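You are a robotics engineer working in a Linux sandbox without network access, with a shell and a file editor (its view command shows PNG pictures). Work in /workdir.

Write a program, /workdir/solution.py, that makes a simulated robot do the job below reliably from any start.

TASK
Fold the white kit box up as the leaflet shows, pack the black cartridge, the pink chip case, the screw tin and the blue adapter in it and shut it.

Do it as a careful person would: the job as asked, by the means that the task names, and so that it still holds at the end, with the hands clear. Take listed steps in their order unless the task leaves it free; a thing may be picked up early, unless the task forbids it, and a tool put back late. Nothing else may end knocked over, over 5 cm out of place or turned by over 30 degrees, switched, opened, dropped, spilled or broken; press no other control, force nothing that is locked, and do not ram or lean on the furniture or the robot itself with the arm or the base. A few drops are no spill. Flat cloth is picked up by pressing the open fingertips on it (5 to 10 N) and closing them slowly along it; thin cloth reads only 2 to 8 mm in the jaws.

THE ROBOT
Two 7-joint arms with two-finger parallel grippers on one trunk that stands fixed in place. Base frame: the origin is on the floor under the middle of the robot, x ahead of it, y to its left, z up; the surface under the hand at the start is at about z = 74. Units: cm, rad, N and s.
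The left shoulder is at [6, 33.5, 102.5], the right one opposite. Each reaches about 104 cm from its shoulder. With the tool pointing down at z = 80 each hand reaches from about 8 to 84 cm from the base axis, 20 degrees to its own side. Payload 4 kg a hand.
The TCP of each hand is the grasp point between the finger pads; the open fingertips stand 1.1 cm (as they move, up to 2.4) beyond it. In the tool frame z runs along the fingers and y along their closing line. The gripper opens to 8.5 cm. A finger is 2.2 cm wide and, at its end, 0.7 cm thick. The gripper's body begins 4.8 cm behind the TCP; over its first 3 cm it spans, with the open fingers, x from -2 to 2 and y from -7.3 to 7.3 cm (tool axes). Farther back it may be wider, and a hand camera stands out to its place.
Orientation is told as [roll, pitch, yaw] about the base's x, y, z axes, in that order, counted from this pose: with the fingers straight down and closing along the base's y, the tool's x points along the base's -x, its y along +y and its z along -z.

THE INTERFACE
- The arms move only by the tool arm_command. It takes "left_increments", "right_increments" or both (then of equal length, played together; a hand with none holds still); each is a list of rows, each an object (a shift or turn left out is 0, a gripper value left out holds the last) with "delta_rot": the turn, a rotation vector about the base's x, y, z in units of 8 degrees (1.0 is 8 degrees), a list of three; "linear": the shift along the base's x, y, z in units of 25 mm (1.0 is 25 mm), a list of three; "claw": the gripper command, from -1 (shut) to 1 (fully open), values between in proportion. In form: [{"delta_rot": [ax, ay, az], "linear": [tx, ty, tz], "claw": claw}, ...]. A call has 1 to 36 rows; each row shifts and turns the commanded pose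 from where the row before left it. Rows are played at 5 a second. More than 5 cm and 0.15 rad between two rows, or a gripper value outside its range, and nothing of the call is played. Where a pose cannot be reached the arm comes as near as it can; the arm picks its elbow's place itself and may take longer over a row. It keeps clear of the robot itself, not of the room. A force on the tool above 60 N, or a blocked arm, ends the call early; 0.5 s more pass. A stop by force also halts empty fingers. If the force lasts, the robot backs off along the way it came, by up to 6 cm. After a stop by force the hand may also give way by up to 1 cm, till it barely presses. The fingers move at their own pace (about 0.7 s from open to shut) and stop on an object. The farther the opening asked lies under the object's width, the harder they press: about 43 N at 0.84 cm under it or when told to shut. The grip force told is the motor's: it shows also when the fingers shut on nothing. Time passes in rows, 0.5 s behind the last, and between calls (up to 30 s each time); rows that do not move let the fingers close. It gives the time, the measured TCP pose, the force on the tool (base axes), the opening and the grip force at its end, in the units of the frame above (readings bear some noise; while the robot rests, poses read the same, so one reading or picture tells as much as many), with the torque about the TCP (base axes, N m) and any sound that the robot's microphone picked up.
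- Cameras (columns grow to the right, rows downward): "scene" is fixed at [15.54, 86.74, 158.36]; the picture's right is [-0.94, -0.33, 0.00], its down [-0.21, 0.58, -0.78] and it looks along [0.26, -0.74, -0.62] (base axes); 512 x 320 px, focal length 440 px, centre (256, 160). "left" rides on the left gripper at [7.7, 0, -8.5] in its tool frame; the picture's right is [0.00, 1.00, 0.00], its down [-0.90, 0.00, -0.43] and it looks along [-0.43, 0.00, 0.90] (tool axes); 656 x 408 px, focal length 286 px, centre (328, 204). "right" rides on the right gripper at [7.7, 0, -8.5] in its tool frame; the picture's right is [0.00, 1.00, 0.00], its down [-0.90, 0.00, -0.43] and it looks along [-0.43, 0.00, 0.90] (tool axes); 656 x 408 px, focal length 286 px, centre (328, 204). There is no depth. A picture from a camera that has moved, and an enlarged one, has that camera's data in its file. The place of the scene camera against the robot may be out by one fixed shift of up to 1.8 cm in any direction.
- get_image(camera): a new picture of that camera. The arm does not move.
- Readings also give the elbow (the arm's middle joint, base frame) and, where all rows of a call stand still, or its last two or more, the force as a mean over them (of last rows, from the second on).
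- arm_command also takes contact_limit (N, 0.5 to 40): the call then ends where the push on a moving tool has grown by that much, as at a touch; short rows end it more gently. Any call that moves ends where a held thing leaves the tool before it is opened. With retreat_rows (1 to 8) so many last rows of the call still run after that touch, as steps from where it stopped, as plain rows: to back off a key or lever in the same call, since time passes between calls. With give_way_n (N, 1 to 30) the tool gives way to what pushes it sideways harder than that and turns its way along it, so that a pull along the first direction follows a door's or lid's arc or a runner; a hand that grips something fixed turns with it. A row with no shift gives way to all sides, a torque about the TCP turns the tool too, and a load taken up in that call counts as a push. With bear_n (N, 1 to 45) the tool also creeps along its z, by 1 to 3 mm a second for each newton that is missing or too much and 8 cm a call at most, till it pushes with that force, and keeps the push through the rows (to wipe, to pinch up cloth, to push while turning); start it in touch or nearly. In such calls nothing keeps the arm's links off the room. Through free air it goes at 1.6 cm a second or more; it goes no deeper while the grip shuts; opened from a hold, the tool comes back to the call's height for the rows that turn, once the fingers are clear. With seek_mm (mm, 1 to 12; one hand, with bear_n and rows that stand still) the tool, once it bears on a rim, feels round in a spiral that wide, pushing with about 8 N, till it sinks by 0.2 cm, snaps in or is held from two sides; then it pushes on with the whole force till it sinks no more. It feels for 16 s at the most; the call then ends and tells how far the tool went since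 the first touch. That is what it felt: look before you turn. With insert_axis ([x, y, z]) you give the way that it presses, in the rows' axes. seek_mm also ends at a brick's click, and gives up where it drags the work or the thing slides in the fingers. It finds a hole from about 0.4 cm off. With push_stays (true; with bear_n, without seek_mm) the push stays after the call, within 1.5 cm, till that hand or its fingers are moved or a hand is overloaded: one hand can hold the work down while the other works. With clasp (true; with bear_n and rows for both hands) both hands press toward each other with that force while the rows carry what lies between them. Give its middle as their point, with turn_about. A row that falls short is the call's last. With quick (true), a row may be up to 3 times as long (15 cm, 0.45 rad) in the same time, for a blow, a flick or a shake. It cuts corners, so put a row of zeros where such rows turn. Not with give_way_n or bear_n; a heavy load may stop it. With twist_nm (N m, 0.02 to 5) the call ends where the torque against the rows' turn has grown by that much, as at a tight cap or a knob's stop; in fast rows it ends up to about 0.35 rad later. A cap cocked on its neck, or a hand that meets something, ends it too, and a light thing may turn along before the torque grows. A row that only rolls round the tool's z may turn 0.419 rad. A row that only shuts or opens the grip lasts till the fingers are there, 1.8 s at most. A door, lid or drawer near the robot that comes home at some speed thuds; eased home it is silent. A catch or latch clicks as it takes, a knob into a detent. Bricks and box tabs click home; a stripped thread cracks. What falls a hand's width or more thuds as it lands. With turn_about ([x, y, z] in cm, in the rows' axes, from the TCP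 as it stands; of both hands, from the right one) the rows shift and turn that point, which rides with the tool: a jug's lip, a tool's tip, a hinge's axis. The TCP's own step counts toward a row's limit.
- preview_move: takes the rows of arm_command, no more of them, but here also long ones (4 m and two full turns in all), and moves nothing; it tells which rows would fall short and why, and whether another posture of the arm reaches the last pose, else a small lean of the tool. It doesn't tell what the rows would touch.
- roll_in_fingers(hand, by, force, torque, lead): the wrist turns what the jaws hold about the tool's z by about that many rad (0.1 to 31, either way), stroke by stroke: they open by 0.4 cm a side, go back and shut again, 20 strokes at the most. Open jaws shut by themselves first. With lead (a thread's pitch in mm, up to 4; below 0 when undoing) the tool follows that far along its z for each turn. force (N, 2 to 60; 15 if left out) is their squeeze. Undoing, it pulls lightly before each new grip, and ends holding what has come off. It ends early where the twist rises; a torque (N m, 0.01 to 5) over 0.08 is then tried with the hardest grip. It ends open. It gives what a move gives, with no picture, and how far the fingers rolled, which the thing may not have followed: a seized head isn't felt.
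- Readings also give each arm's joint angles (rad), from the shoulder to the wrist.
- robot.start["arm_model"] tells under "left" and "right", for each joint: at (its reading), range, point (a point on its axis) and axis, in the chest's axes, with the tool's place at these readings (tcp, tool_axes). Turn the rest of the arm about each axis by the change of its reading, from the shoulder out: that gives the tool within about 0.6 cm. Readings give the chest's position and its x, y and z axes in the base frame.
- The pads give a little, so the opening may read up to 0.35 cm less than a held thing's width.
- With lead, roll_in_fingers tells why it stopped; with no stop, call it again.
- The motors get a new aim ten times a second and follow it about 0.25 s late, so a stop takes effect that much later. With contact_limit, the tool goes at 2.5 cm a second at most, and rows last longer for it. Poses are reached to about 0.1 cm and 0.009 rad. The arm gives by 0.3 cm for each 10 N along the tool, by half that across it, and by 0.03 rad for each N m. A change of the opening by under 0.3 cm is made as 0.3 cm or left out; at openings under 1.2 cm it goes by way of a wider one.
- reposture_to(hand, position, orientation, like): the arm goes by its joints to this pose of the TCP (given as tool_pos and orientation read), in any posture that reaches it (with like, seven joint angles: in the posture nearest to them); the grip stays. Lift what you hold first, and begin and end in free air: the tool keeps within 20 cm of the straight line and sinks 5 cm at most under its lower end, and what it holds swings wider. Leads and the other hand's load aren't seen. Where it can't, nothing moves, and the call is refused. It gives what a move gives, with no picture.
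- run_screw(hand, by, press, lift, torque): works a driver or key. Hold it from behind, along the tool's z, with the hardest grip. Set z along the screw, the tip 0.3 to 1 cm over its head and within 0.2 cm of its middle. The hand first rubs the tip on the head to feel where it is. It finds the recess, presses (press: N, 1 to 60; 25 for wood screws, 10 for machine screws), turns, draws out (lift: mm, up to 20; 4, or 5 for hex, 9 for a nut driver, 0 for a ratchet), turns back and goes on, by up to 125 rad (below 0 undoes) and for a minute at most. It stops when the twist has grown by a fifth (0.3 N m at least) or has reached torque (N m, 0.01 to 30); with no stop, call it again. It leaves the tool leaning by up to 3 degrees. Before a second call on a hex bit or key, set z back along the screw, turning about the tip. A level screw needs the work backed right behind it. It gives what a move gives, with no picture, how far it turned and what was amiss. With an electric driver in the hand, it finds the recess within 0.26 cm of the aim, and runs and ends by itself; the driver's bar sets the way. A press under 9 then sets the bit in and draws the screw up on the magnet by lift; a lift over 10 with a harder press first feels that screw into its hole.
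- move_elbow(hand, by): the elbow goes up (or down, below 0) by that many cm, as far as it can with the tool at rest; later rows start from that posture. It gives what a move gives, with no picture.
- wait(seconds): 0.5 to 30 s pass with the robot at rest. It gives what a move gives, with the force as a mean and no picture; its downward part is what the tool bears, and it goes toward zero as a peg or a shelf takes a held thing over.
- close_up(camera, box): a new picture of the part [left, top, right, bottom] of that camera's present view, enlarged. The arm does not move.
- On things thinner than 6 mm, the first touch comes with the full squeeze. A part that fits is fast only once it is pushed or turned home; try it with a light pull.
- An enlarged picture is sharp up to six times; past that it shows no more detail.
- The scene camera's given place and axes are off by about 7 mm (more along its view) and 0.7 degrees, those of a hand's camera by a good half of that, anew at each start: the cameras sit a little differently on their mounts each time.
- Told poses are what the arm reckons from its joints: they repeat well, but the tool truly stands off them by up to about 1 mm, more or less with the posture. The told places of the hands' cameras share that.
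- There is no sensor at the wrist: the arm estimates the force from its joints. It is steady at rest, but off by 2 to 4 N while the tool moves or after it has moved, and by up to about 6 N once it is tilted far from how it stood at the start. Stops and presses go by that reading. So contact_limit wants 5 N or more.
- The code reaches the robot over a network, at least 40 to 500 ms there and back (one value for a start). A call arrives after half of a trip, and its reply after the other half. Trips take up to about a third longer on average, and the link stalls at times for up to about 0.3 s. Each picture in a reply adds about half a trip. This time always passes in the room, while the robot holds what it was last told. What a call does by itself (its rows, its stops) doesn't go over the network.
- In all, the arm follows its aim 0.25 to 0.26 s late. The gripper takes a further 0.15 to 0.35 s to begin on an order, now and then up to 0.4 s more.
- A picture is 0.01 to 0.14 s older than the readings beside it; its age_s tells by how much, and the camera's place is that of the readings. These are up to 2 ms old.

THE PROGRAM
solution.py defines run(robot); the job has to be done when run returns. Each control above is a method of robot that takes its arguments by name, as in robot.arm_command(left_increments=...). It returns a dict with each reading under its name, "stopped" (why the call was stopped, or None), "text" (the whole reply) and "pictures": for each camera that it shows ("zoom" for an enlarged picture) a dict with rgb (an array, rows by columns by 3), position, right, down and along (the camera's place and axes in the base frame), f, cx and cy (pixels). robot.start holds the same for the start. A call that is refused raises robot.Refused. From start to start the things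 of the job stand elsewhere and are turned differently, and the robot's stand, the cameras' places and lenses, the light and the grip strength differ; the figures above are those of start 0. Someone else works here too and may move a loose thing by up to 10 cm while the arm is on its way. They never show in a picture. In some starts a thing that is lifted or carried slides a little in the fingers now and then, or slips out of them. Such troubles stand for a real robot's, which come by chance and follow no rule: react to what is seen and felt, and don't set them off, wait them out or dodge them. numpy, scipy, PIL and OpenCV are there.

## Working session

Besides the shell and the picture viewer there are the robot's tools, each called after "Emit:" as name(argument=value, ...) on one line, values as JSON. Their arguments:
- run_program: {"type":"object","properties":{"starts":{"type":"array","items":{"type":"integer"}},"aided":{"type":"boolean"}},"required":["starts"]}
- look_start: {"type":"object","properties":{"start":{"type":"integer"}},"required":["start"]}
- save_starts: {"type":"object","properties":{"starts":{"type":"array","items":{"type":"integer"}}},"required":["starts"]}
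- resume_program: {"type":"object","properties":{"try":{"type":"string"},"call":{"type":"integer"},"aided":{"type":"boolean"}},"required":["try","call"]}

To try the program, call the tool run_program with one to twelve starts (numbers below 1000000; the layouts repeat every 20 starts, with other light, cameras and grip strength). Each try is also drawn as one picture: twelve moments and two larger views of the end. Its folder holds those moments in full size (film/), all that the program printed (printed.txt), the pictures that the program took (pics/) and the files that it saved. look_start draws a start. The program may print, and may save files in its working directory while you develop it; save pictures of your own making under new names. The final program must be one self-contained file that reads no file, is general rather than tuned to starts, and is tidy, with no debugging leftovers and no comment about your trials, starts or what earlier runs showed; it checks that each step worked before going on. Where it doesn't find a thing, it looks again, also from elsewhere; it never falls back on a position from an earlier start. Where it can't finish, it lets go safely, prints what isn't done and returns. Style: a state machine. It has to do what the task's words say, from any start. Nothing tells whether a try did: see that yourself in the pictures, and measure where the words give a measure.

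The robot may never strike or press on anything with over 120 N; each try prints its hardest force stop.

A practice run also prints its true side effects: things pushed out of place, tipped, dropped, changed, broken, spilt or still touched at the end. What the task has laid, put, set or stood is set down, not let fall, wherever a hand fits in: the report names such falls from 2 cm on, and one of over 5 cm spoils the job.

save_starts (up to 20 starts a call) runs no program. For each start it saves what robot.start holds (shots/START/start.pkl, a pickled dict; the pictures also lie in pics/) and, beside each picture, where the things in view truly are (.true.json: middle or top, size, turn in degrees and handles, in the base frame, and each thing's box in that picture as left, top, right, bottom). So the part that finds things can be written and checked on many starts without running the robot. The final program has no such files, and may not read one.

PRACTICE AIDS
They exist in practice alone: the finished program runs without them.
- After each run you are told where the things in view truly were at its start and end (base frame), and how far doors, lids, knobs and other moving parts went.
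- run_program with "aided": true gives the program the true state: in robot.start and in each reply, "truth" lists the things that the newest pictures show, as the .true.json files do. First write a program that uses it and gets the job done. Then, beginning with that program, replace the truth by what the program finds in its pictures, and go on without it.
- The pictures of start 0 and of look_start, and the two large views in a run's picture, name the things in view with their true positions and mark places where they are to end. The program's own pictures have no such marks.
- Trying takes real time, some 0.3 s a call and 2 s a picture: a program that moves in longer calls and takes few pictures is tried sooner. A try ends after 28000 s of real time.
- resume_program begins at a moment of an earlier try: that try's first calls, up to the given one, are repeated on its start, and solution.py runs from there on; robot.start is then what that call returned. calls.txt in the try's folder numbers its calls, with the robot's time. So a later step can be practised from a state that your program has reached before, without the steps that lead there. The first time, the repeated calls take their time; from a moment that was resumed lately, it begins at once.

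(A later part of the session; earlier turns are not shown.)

```bash
cd /workdir; ls; cat xlib.py; cat mk
```

```text
e.py
lsim.py
maps.py
mk
mont.py
pics
prim.py
rect.py
runs
shots
solution.py
start0
v
xlib.py
import numpy as np, json
from scipy.spatial.transform import Rotation as Ro
np.set_printoptions(precision=2,suppress=True,linewidth=200)
R0=np.diag([-1.,1,-1]); H=('left','right')
def rot(ax,deg):
    v=np.eye(3)['xyz'.index(ax)] if isinstance(ax,str) else np.array(ax,float)/np.linalg.norm(ax)
    return Ro.from_rotvec(v*np.radians(deg)).as_matrix()
def tool(yaw=0,tilt=0,toward=0):
    "yaw of tool; the hand's body leans by tilt toward the azimuth 'toward'"
    a=np.radians(toward)
    return rot([-np.sin(a),np.cos(a),0],tilt)@rot('z',yaw)@R0
def tipz(claw):
    w=4.25*(claw+1)
    return float(np.sqrt(5.75**2-(w/2-0.56)**2)-3.32)
class X:
    def __init__(s,robot):
        s.r=robot; s.s=robot.start; s.T={}; s.F=(np.zeros(3),np.eye(3))
        s.cmd={}; s.claw={}
        if 'left_tool_pos' not in s.s: s.s=robot.wait(seconds=0.5)
        for h in H: s.sync(h); s.claw[h]=np.clip(s.s[h+'_grip_width']/4.25-1,-1,1)
        s.take(s.s)
    def meas(s,h): return np.array(s.s[h+'_tool_pos']),Ro.from_euler('xyz',s.s[h+'_orientation']).as_matrix()@R0
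    def sync(s,h): s.cmd[h]=s.meas(h)
    def take(s,r):
        s.seen=set(); s.n=getattr(s,'n',-1)+1
        for t in r.get('truth') or []:
            n=t['name'].replace('white kit box','').strip() or 'box'
            s.T[n]=t; s.seen.add(n)
    def frame(s):
        b=s.T['box']; c=np.array(b['centre']); c[2]=74.0
        s.F=(c,rot('z',b['yaw']+90))
    def tip(s,h,cmd=False):
        p,R=s.cmd[h] if cmd else s.meas(h)
        return s.F[1].T@(p+R[:,2]*tipz(s.claw[h])-s.F[0])
    def ori(s,h): return s.F[1].T@s.cmd[h][1]
    def force(s,h): return s.F[1].T@np.array(s.s[h+'_force'])
    def go(s,left=None,right=None,v=2.5,w=0.12,hold=0,quiet=False,**kw):
        "waypoints (tip,R,claw) in the frame; None keeps"
        W={h:(x if isinstance(x,list) else [x]) for h,x in zip(H,(left,right)) if x is not None}
        s.act=list(W); n=max(len(x) for x in W.values()); rows={h:[] for h in W}
        cur={h:(s.tip(h,True),s.ori(h),s.claw[h]) for h in W}
        for i in range(n):
            nx={}
            for h in W:
                q=W[h][min(i,len(W[h])-1)]; q=tuple(q)+(None,)*(3-len(q))
                nx[h]=tuple(c if a is None else (np.array(a,float)) for a,c in zip(q,cur[h]))
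            rv={h:Ro.from_matrix(nx[h][1]@cur[h][1].T).as_rotvec() for h in W}
            m=int(max(1,*[np.ceil(max(np.linalg.norm(nx[h][0]-cur[h][0])/v,np.linalg.norm(rv[h])/w)-1e-6) for h in W]))
            for h in W:
                for k in range(1,m+1):
                    t=k/m; R=s.F[1]@Ro.from_rotvec(rv[h]*t).as_matrix()@cur[h][1]; c=float(cur[h][2]+(nx[h][2]-cur[h][2])*t)
                    p=s.F[0]+s.F[1]@(cur[h][0]+(nx[h][0]-cur[h][0])*t)-R[:,2]*tipz(c)
                    rows[h].append((p,R,c))
            cur=nx
        for h in W: rows[h]+=[rows[h][-1]]*hold
        N=len(next(iter(rows.values())))
        for i in range(0,N,36):
            a={}
            for h in W:
                a[h+'_increments']=[]
                for p,R,c in rows[h][i:i+36]:
                    p0,Q=s.cmd[h]
                    a[h+'_increments'].append({'linear':list((p-p0)/2.5),'delta_rot':list(np.degrees(Ro.from_matrix(R@Q.T).as_rotvec())/8),'claw':c})
                    s.cmd[h]=(p,R); s.claw[h]=c
            s.s=s.r.arm_command(**a,**kw); s.take(s.s)
            ex=[l for l in s.s['text'].split('\n') if l and not any(l.startswith(k) for k in ('clock','left_','right_','chest','left joints','right joints','stops so far'))]
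            if ex: print('  !',ex)
            if s.s['stopped'] or 'bear_n' in kw or 'give_way_n' in kw:
                for h in W: s.sync(h)
            if s.s['stopped']: break
        if not quiet: s.show()
        return s.s['stopped']
    def show(s,tag=''):
        f=lambda a,d:' '.join(f'{q:.{d}f}' for q in a)
        o=f"{tag}#{s.n}"
        for h in getattr(s,'act',H): o+=f" {h[0].upper()}[{f(s.tip(h),1)}|{f(s.force(h),0)}"+(f"|w{s.s[h+'_grip_width']}" if s.s[h+'_grip_width']>0.05 else '')+']'
        print(o,s.angles())
        c=s.r.contacts() if type(s.r).__name__=='Sim' else ''
        if c: print('      c:',c)
    def angles(s):
        ab={'left side':'SL','right side':'SR','left front ear':'fl','right front ear':'fr','left back ear':'bl','right back ear':'br','front wall':'F','wall top':'T','inner wall':'I','back wall':'B','lid':'L','left lid wing':'wl','right lid wing':'wr','lid flap':'fp'}
        last=s.__dict__.setdefault('last',{}); o=' '.join(f"{a}={s.T[n]['now']:.0f}" for n,a in ab.items() if n in s.seen and abs(s.T[n]['now']-last.get(n,0))>1)
        last.update({n:s.T[n]['now'] for n in ab if n in s.seen and abs(s.T[n]['now']-last.get(n,0))>1})
        if 'box' in s.seen:
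            b=s.T['box']; q=s.F[1].T@(b['centre']-s.F[0]); t=f" box({q[0]:.1f} {q[1]:.1f} {q[2]:.1f} y{b['yaw']:.0f} t{b['tilt']})"; o+=t*(t!=last.get('b')); last['b']=t
        return o
    def look(s,cam='scene',box=None):
        r=s.r.close_up(camera=cam,box=box) if box else s.r.get_image(camera=cam)
        s.take(r); print('   look',cam,s.angles()); return r
    def wait(s,t):
        s.s=s.r.wait(seconds=t); s.take(s.s); s.show('wait ')
    def zoom(s,P=(0,0,2),half=14,cam='scene',az=(-140,25)):
        if type(s.r).__name__=='Sim': s.r.shots=getattr(s.r,'shots',[])+[s.r.draw(*az,c=s.F[0]+s.F[1]@(np.array(P)+[0,0,3.]))]; return
        p=s.r.get_image(camera=cam)['pictures'][cam] if cam!='scene' or not hasattr(s,'sc') else s.sc
        if cam=='scene': s.sc=p
        d=s.F[0]+s.F[1]@np.array(P,float)-p['position']; z=d@p['along']; u=p['cx']+p['f']*d@p['right']/z; v=p['cy']+p['f']*d@p['down']/z; k=half*p['f']/z
        Hh,Ww=p['rgb'].shape[:2]
        return s.look(cam,[int(max(0,u-k*1.6)),int(max(0,v-k)),int(min(Ww,u+k*1.6)),int(min(Hh,v+k))])
#!/bin/bash
cat xlib.py prim.py $1 > solution.py
```

```bash
cd /workdir; cat prim.py; cat e.py; cat mont.py
```

```text
OTHER={'left':'right','right':'left'}; SG={'left':1,'right':-1}
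def cam(c,tilt=0,toward=0): return tool(c-180,tilt,toward)
def one(x,h,w,**k): return x.go(**{h:w},**k)
def hold(x,h,u,v,c,toward,tilt=35,z0=0.3,depth=1.3):
    R=cam(c,tilt,toward); low=0.65*abs(R[2,1])+1.1*abs(R[2,0])
    one(x,h,[((u,v,max(8,x.tip(h)[2])),R,-1),((u,v,1.5),)],quiet=True)
    one(x,h,((u,v,z0+low-depth),),v=0.5,hold=1,quiet=True)
def up(x,h,z=9):
    p=x.tip(h,True); one(x,h,((p[0],p[1],z),),quiet=True)
def raise_panel(x,h,P,d,L,R,over,push=1.4,first=38,times=(0,)):
    P=np.array(P,float); d=np.array(d,float)
    def at(s,z): return ((*(P+d*s),z),)
    def edge(a,off,low):
        a=np.radians(a); return at(L*np.cos(a)+0.15*np.sin(a)+off,max(-0.05,0.15+L*np.sin(a)-0.15*np.cos(a)-low))
    one(x,h,[((*(P+d*(L+1.3)),max(7,x.tip(h)[2])),R,-1),at(L+1.3,1.0)],quiet=True)
    one(x,h,[at(L+1.3,-0.05),at(L+0.6-push,-0.05)],v=0.4,hold=1,quiet=True)
    one(x,h,[edge(a,0.6-push,0.05) for a in np.linspace(0,first,9)[1:]],v=0.4,hold=1,quiet=True)
    one(x,h,[edge(first*0.75,0.9,0),edge(first*0.4,2.2,0),edge(0,2.2,-0.2)],v=0.7,quiet=True)
    low=L*np.sin(np.radians(0.4*first))-0.15
    r=L-low
    one(x,h,[edge(first*0.4,1.25,low)]+[edge(a,1.25-0.6*min(1,(90-a)/30),low) for a in np.linspace(first*0.4,90,8)],v=0.6,hold=1,quiet=True)
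    def face(a):
        a=np.radians(a); return at(r*np.cos(a)+0.15*np.sin(a)+0.65,0.15+r*np.sin(a)-0.15*np.cos(a))
    for t in times:
        one(x,h,[face(a) for a in np.linspace(100,over,6)],v=0.6,hold=1,quiet=bool(t))
        if t: x.wait(t)
        one(x,h,[face(a) for a in np.linspace(over,100,4)]+[at(3.5,r+0.5)],v=1.2)
    one(x,h,[at(3.5,8)],quiet=True)
def ear(x,h,s,e,over=145,sig=84):
    "s side sign, e=+1 back / -1 front"
    sg=np.radians(sig); A=np.array([0,s*np.cos(sg),np.sin(sg)]); N=np.array([0,s*np.sin(sg),-np.cos(sg)]); U=np.array([e,0,0.])
    def pt(a,up=0):
        lean=np.interp(a,[10,90],[12,0]); r=np.interp(a,[60,130],[4.3,3.7])
        a=np.radians(a); t=U*np.cos(a)-N*np.sin(a); m=N*np.cos(a)+U*np.sin(a)
        return (np.array([e*7.06,s*8.65,0.15])+A*1.3+t*r+m*1.25+[0,0,up],cam(180,lean,s*90))
    def lifted(a):
        p,R=pt(a); return (p-R[:,2]*6,R)
    one(x,h,[lifted(-25),pt(-25,0.6)],quiet=True)
    one(x,h,[pt(a) for a in np.linspace(0,45,4)],v=0.8,quiet=True)
    one(x,h,[pt(a) for a in np.linspace(60,over,7)],v=0.8,hold=12)
    one(x,h,[pt(a) for a in np.linspace(over,50,4)]+[lifted(50)],v=1.5,quiet=True)
INW={'left':270,'right':90}
def sides(x):
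    for h in ('right','left'):
        s=SG[h]; o=OTHER[h]
        one(x,o,((0,-s*12,12),cam(INW[o])),quiet=True)
        hold(x,o,0,-s*1.5,INW[o],-s*90,32)
        raise_panel(x,h,(0,s*8.65),(0,s),4.35,cam(180),157,times=(4,))
        for e in (-1,1): ear(x,h,s,e)
        x.go(**{o:[((0,-s*1.5,7),),((0,-s*12,12),cam(180))],h:((0,s*12,12),cam(180))})
def chain(F,c,s=2.6):
    "tip (u,z) whose narrow face or lower corner bears on the inner wall"
    d=lambda a:np.array([-np.cos(np.radians(a)),np.sin(np.radians(a))]); p=F+c
    I=np.array([-7.41,0.15])+4.3*d(F)+0.69*d(F+min(90,0.7*c))+0.15*d(p-90)
    q=I+s*d(p); e=I+4.15*d(p)
    return min(q[0],e[0]),q[1]
def front_up(x,h='right',L=9.15):
    o=OTHER[h]; R=cam(180); hw=1.1
    one(x,o,((0,SG[o]*12,12),cam(INW[o])),quiet=True)
    hold(x,o,3.5,0,INW[o],0,35,depth=1.8); H0=x.tip(o,True)
    def edge(a,off,low):
        a=np.radians(a); return ((-7.41-(L*np.cos(a)+0.15*np.sin(a)+hw+off),0,max(-0.05,0.15+L*np.sin(a)-0.15*np.cos(a)-low)),)
    def both(W,P,**k): x.go(**{h:W,o:[(H0-[p,0,0],) for p in P]},**k)
    def on(F,c,s,push): u,z=chain(F,c,s); return ((u-hw+push,0,z),)
    one(x,h,[((-7.41-L-2,-10,10),R,-1),((-7.41-L-2,0,8),),edge(0,0.8,-1),edge(0,0.8,1)],quiet=True)
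    both([edge(0,0,1),edge(0,-1.3,1)],[0,0.8],v=0.4,hold=1,quiet=True)
    A=np.linspace(0,24,7)[1:]
    both([edge(a,-1.3,0.05) for a in A],0.8-0.3*A/24,v=0.6,hold=8)
    both([edge(18,0.3,0),edge(8,1.3,0),edge(0,1.3,1)],[0],v=0.7)
    both([edge(0,0,1),edge(0,-0.8,1)],[0,0.5],v=0.4,hold=1,quiet=True)
    both([on(0,c,s,0.9) for c,s in ((20,2),(30,2.4),(40,2.6),(50,2.6))],[0.5],v=0.6,hold=1)
    both([on(F,c,2.6,0.7) for F,c in ((2,60),(4,70),(8,78))],[0.4],v=0.6,hold=1)
    both([on(F,c,2.6,0.5) for F,c in ((15,80),(25,82),(35,84))],[0.3],v=0.6,hold=1)
    both([on(F,c,2.6,0.2) for F,c in ((45,85),(55,86),(65,87),(75,88))],[0],v=0.6,hold=1)
def front_roll(x,h='right'):
    o=OTHER[h]; H0=x.tip(o,True)
    def go(P,p,lean=0,**k): x.go(**{h:[((u+1.1,0,z-0.019*lean),cam(180,lean,0)) for u,z in P],o:[(H0+[p,0,-0.4*(p>0.5)],)]},**k)
    go([(-7.2,5.2),(-7.2,4.3)],0,v=0.5,hold=2)
    go([(-7.2,4.45),(-4.7,4.4),(-4.3,3.2),(-4.4,2.0)],0.1,v=0.6,hold=1)
    go([(-4.9,1.1),(-5.4,0.7)],0.6,v=0.5,hold=4)
    go([(-6.2,0.8)],0.9,4,v=0.3,hold=3)
    go([(-7.0,0.9)],1.2,8,v=0.3,hold=3)
    go([(-7.8,1.0)],1.5,8,v=0.3,hold=3)
    go([(-8.3,1.0)],1.7,8,v=0.3,hold=3)
    go([(-8.8,1.0)],1.8,8,v=0.3,hold=3)
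    go([(-5.5,1.0)],0.3,8,v=0.5,hold=1)
    go([(-5,7.0),(-8.1,5.5)],0.3,v=1,hold=1)
    go([(-8.1,3.8)],0.3,v=0.3,hold=3)
    go([(-8.1,8)],0.3,v=1)
def wings(x,over=168):
    for h in ('right','left'):
        s=SG[h]; o=OTHER[h]
        x.go(**{o:((19,-s*12,12),cam(INW[o])),h:((19,s*14,12),cam(180))},quiet=True)
        hold(x,o,20,-s*1.5,INW[o],-s*90,32)
        raise_panel(x,h,(20,s*8.22),(0,s),3.5,cam(180),over,times=(3,))
        x.go(**{o:[((20,-s*1.5,7),),((19,-s*12,12),cam(INW[o]))]})
def flap(x,h='right',over=185):
    o=OTHER[h]
    x.go(**{o:((10,SG[o]*8,12),cam(INW[o])),h:((28,SG[h]*10,12),cam(INW[h]))},quiet=True)
    hold(x,o,16.5,0,INW[o],180,32)
    raise_panel(x,h,(25.51,0),(1,0),3.44,cam(INW[h]),over,times=(3,))
    x.go(**{o:[((16.5,0,8),),((8,SG[o]*8,12),cam(INW[o]))]})
def drag(x,h,du,dv):
    one(x,h,[((0,0,9),cam(180),-1),((0,0,1),),((0,0,-0.1),),((du,dv,-0.1),)],v=0.8,hold=1)
    one(x,h,[((du,dv,1),),((du,dv,9),)],v=1); x.look(); x.frame()
CAM={}
def spin(x,h,c,p):
    "turn the hand to camera azimuth c (unwrapped, box frame) on the way to p"
    R=x.ori(h); now=np.degrees(np.arctan2(R[1,0],R[0,0])); lo={'left':140,'right':-140}[h]-np.degrees(np.arctan2(x.F[1][1,0],x.F[1][0,0]))
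    now=(now-lo)%360+lo; c=(c-lo)%360+lo; p0=x.tip(h,True); n=int(abs(c-now)//80)+1
    return [(p0+(np.array(p)-p0)*k/n,cam(now+(c-now)*k/n),-1) for k in range(1,n+1)]
def stance(x,h,P,az,L,back,lean=20,depth=1.4):
    "pusher h outside the hinge point P in direction az, holder 'back' inside it"
    o=OTHER[h]; d=np.array([np.cos(np.radians(az)),np.sin(np.radians(az))]); P=np.array(P,float); Q=P-d*back
    for q in H: up(x,q,12)
    x.go(**{h:spin(x,h,az,(*(P+d*(L+3)),12)),o:spin(x,o,az+180,(*(Q-d*4),12))},w=0.14,quiet=True)
    R=cam(az+180,lean,az+180); low=1.1*abs(R[2,0])
    x.go(**{o:[((*Q,8),R),((*Q,1.5),)],h:[(None,),((*(P+d*(L+2)),1.5),)]},quiet=True)
    x.go(**{o:((*Q,0.3+low-depth),),h:((*(P+d*(L+2)),0.0),)},v=0.5,hold=1,quiet=True)
def fold(x,h,P,az,L,over,dwell,back,push=1.3,first=40):
    stance(x,h,P,az,L,back); o=OTHER[h]; H0=x.tip(o,True); d=np.array([np.cos(np.radians(az)),np.sin(np.radians(az)),0]); P=np.array([*P,0])
    def at(s,z): return (P+d*(s+1.1)+[0,0,max(z,-0.03)],)
    def edge(a,push,low):
        a=np.radians(a); return at(L*np.cos(a)+0.15*np.sin(a)-push,0.15+L*np.sin(a)-0.15*np.cos(a)-low)
    def both(W,p,**k): x.go(**{h:W,o:[(H0+d*q,) for q in np.broadcast_to(p,len(W))]},**k)
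    both([edge(0,0,1),edge(0,push,1)],[0,0.7],v=0.4,hold=1)
    A=np.linspace(0,first,9)[1:]
    both([edge(a,push,0.05) for a in A],0.7,v=0.5,hold=4)
    both([edge(first*0.8,-0.2,0),edge(first*0.4,-1,0),edge(0,-1,1)],0,v=0.7)
    low=L*np.sin(np.radians(0.4*first)); r=L-low; A=np.linspace(first*0.4,90,8)
    both([edge(first*0.4,0,low),edge(first*0.4,1.0,low)]+[edge(a,np.interp(a,[30,70],[1.0,0.4]),low) for a in A[1:]],[0,0.5]+list(np.interp(A[1:],[30,70],[0.5,0.2])),v=0.6,hold=1)
    def face(a):
        a=np.radians(a); return at(r*np.cos(a)+0.15*np.sin(a),0.15+r*np.sin(a)-0.15*np.cos(a))
    both([face(a) for a in np.linspace(100,over,6)],0,v=0.6,hold=int(dwell*5))
    both([face(a) for a in np.linspace(over,100,4)]+[at(2.5,r+0.5),at(2.5,8)],0,v=1.2)
def run(robot):
    x=X(robot); x.look(); x.frame()
    fold(x,'right',(20,-8.22),-90,3.5,160,2,9.5)
    fold(x,'left',(20,8.22),90,3.5,160,2,9.5)
    fold(x,'left',(25.51,0),0,3.44,185,4,9.5)
    for q in H: up(x,q,12)
    x.zoom((15,0,2))
import sys,glob
from PIL import Image
# mont.py run pattern [cols] [scale] [from] [to]
d=glob.glob(f'runs/{sys.argv[1]}_*')[0]; fs=sorted(glob.glob(d+'/pics/*'+sys.argv[2]+'.png'))
c=int(sys.argv[3]) if len(sys.argv)>3 else 2; k=float(sys.argv[4]) if len(sys.argv)>4 else 1
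if len(sys.argv)>5: fs=fs[int(sys.argv[5]):int(sys.argv[6]) if len(sys.argv)>6 else None]
w,h=int(656*k),int(408*k)
W=Image.new('RGB',(w*c,h*((len(fs)+c-1)//c)))
for j,n in enumerate(fs):
    im=Image.open(n); s=min(w/im.width,h/im.height); W.paste(im.resize((int(im.width*s),int(im.height*s)),Image.LANCZOS),(w*(j%c),h*(j//c)))
W.save('v/a.png'); print([f.split('/')[-1] for f in fs])
```

```bash
cd /workdir; ls runs; ls start0 start0/pics; cat rect.py; cat maps.py; tail -5 runs/027_start2/calls.txt; ls runs/027_start2 runs/027_start2/pics; cat runs/027_start2/printed.txt
```

```text
002_start0
003_start0
004_start2
005_start2
006_start2
007_start2
008_start2
009_start2
010_start2
011_start2
012_start2
013_start2
014_start2
015_start2
016_start2
017_start2
018_start2
019_start2
020_start2
021_start2
022_start2
023_start2
024_start2
025_start2
026_start2
027_start2
start0:
pics

start0/pics:
000_left.json
000_left.png
000_right.json
000_right.png
000_scene.json
000_scene.png
import numpy as np, cv2, json,sys
def load(f):
    p=json.load(open(f[:-4]+'.json')); p={k:np.array(v) if isinstance(v,list) else v for k,v in p.items()}
    p['rgb']=cv2.imread(f)[:,:,::-1]; return p
def rect(p,c,th,z,ur,vr,s):
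    u=np.arange(ur[1],ur[0],-1/s); v=np.arange(vr[1],vr[0],-1/s)
    V,U=np.meshgrid(v,u)
    P=np.stack([c[0]+U*np.cos(th)-V*np.sin(th),c[1]+U*np.sin(th)+V*np.cos(th),np.full_like(U,z)],-1)-p['position']
    d=P@p['along']; x=p['cx']+p['f']*(P@p['right'])/d-.5; y=p['cy']+p['f']*(P@p['down'])/d-.5
    im=cv2.remap(np.ascontiguousarray(p['rgb']),x.astype('f4'),y.astype('f4'),cv2.INTER_CUBIC)
    return im
def grid(im,ur,vr,s):
    im=im.copy()
    for u in range(int(np.ceil(ur[0])),int(ur[1])+1):
        y=int(round((ur[1]-u)*s)); cv2.putText(im,str(u),(0,y),0,.4,(0,0,255))
        for v in range(int(np.ceil(vr[0])),int(vr[1])+1):
            x=int(round((vr[1]-v)*s)); cv2.circle(im,(x,y),1,(0,0,255),-1)
    for v in range(int(np.ceil(vr[0])),int(vr[1])+1):
        cv2.putText(im,str(v),(int((vr[1]-v)*s),12),0,.4,(0,0,255))
    return im
if __name__=='__main__':
    d='runs/003_start0/pics/'
    A=[]
    for n,ur in (('016_zoom',(6,30)),('014_zoom',(-18,-4))):
        A.append(grid(rect(load(d+n+'.png'),(43.85,-5.9),np.radians(-10),74.25,ur,(-15,15),40),ur,(-15,15),40))
    cv2.imwrite('v/a.png',np.vstack(A)[:,:,::-1])
import json,glob,numpy as np,cv2,pickle
from lsim import PAN
def truth(n):
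    T={}
    for f in glob.glob(f'shots/{n}/pics/*.true.json'):
        d=json.load(open(f)); d=d if isinstance(d,list) else d.get('things',d)
        for t in d: T[t['name']]=t
    return T
if __name__=='__main__':
  ims=[]
  for n in range(20):
    T=truth(n); k=3.0; im=np.full((240,330,3),255,'u1'); P=lambda p:(int(165-k*p[1]),int(290-k*p[0]))
    b=T.get('white kit box')
    if b is None: print(n,'no box',list(T)); ims.append(im); continue
    th=np.radians(b['yaw']+90); R=np.array([[np.cos(th),-np.sin(th)],[np.sin(th),np.cos(th)]])
    for x in (20,40,60,80): cv2.line(im,P((x,-60)),P((x,60)),(220,220,220))
    cv2.line(im,P((0,0)),P((100,0)),(220,220,220))
    for v in PAN.values():
        for o in v[3]: cv2.polylines(im,[np.array([P(R@q+b['centre'][:2]) for q in o])],1,(0,0,0))
    for m,t in T.items():
        if 'white kit' in m or 'size' not in t: continue
        a=np.radians(t.get('yaw',0)); Q=np.array([[np.cos(a),-np.sin(a)],[np.sin(a),np.cos(a)]]); s=np.array(t['size'][:2])/2
        c={'black cartridge':(0,0,0),'pink chip case':(200,100,255),'screw tin':(120,120,120),'blue adapter':(255,0,0)}.get(m)
        q=np.array([P(Q@(s*e)+t['centre'][:2]) for e in ((1,1),(1,-1),(-1,-1),(-1,1))])
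        cv2.fillPoly(im,[q],c) if c else cv2.polylines(im,[q],1,(0,160,0))
    cv2.putText(im,f"{n} ({b['centre'][0]:.0f},{b['centre'][1]:.0f}) {np.degrees(th):.0f}",(2,14),0,.5,(0,0,255)); cv2.rectangle(im,(0,0),(329,239),(0,0,0)); ims.append(im)
  cv2.imwrite('v/a.png',np.vstack([np.hstack(ims[i:i+4]) for i in range(0,20,4)]))
  s=pickle.load(open('shots/0/start.pkl','rb')); print(s['arm_model'])
110 320.9 s arm_command
111 322.1 s arm_command
112 324.1 s arm_command
113 324.4 s get_image
114 324.8 s close_up
runs/027_start2:
calls.txt
film
film.png
pics
printed.txt
solution.py

runs/027_start2/pics:
109_scene.json
109_scene.png
110_scene.json
110_scene.png
152_scene.json
152_scene.png
153_zoom.json
153_zoom.png
   look scene SL=90 SR=90 fr=90 bl=82 br=81 F=89 T=88 I=91 box(35.8 0.9 74.1 y-70 t0)
#7 L[20.1 1.2 0.6|-7 15 26] R[19.9 -12.9 0.0|-2 -15 4]  box(0.0 0.0 0.2 y-70 t0)
#8 L[20.1 1.2 0.6|-7 15 26] R[19.9 -12.1 2.3|-2 -12 5] wr=42
#9 L[20.1 1.2 0.6|-5 4 23] R[19.9 -13.9 0.0|-2 3 2] wr=18
#10 L[20.1 1.1 0.6|-5 9 24] R[19.9 -9.6 2.6|-0 -5 -0] wr=90
#11 L[20.1 1.2 0.6|-5 5 23] R[19.9 -7.3 1.3|-1 -3 5] wr=154
#12 L[20.1 1.1 0.6|-5 5 23] R[20.0 -11.9 7.8|-0 1 -0] wr=86
#18 L[20.0 12.8 0.0|1 19 4] R[20.1 -1.5 0.6|-10 -10 25]  box(0.1 0.1 0.2 y-70 t0)
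#19 L[20.1 11.8 2.4|1 15 5] R[20.2 -1.5 0.6|-8 -10 24] wl=42 box(0.2 -0.2 0.2 y-70 t0)
#20 L[20.0 13.8 0.0|0 2 -0] R[20.2 -1.5 0.6|-8 -4 23] wl=18
#21 L[20.0 9.4 2.6|-0 6 -2] R[20.2 -1.5 0.6|-6 -5 23] wl=90
#22 L[20.0 7.0 1.4|-1 4 3] R[20.2 -1.5 0.6|-7 -4 23] wl=152 box(0.2 -0.1 0.2 y-70 t0)
#23 L[20.0 11.8 8.0|0 2 -2] R[20.3 -1.5 0.6|-7 -3 23] wl=84
#29 L[30.2 -0.0 0.5|18 -2 -1] R[16.3 -0.1 0.6|-13 -4 24] fp=7
#30 L[28.9 0.0 2.9|11 1 5] R[16.4 -0.0 0.6|-12 -4 23] fp=52 box(0.2 -0.2 0.2 y-70 t0)
#31 L[31.1 0.0 0.0|1 3 1] R[16.4 -0.0 0.6|-1 -2 20] fp=25
#32 L[26.6 0.1 2.7|3 2 -2] R[16.4 -0.0 0.6|-3 -2 21] fp=96
#33 L[24.3 0.0 0.6|-2 3 7] R[16.4 -0.0 0.6|-1 -2 20] fp=172 box(0.2 -0.1 0.2 y-70 t0)
#34 L[29.2 -0.0 8.0|-1 2 -2] R[16.4 -0.0 0.6|-1 -2 20] fp=100
   look scene  box(0.1 -0.1 0.2 y-70 t0)
```

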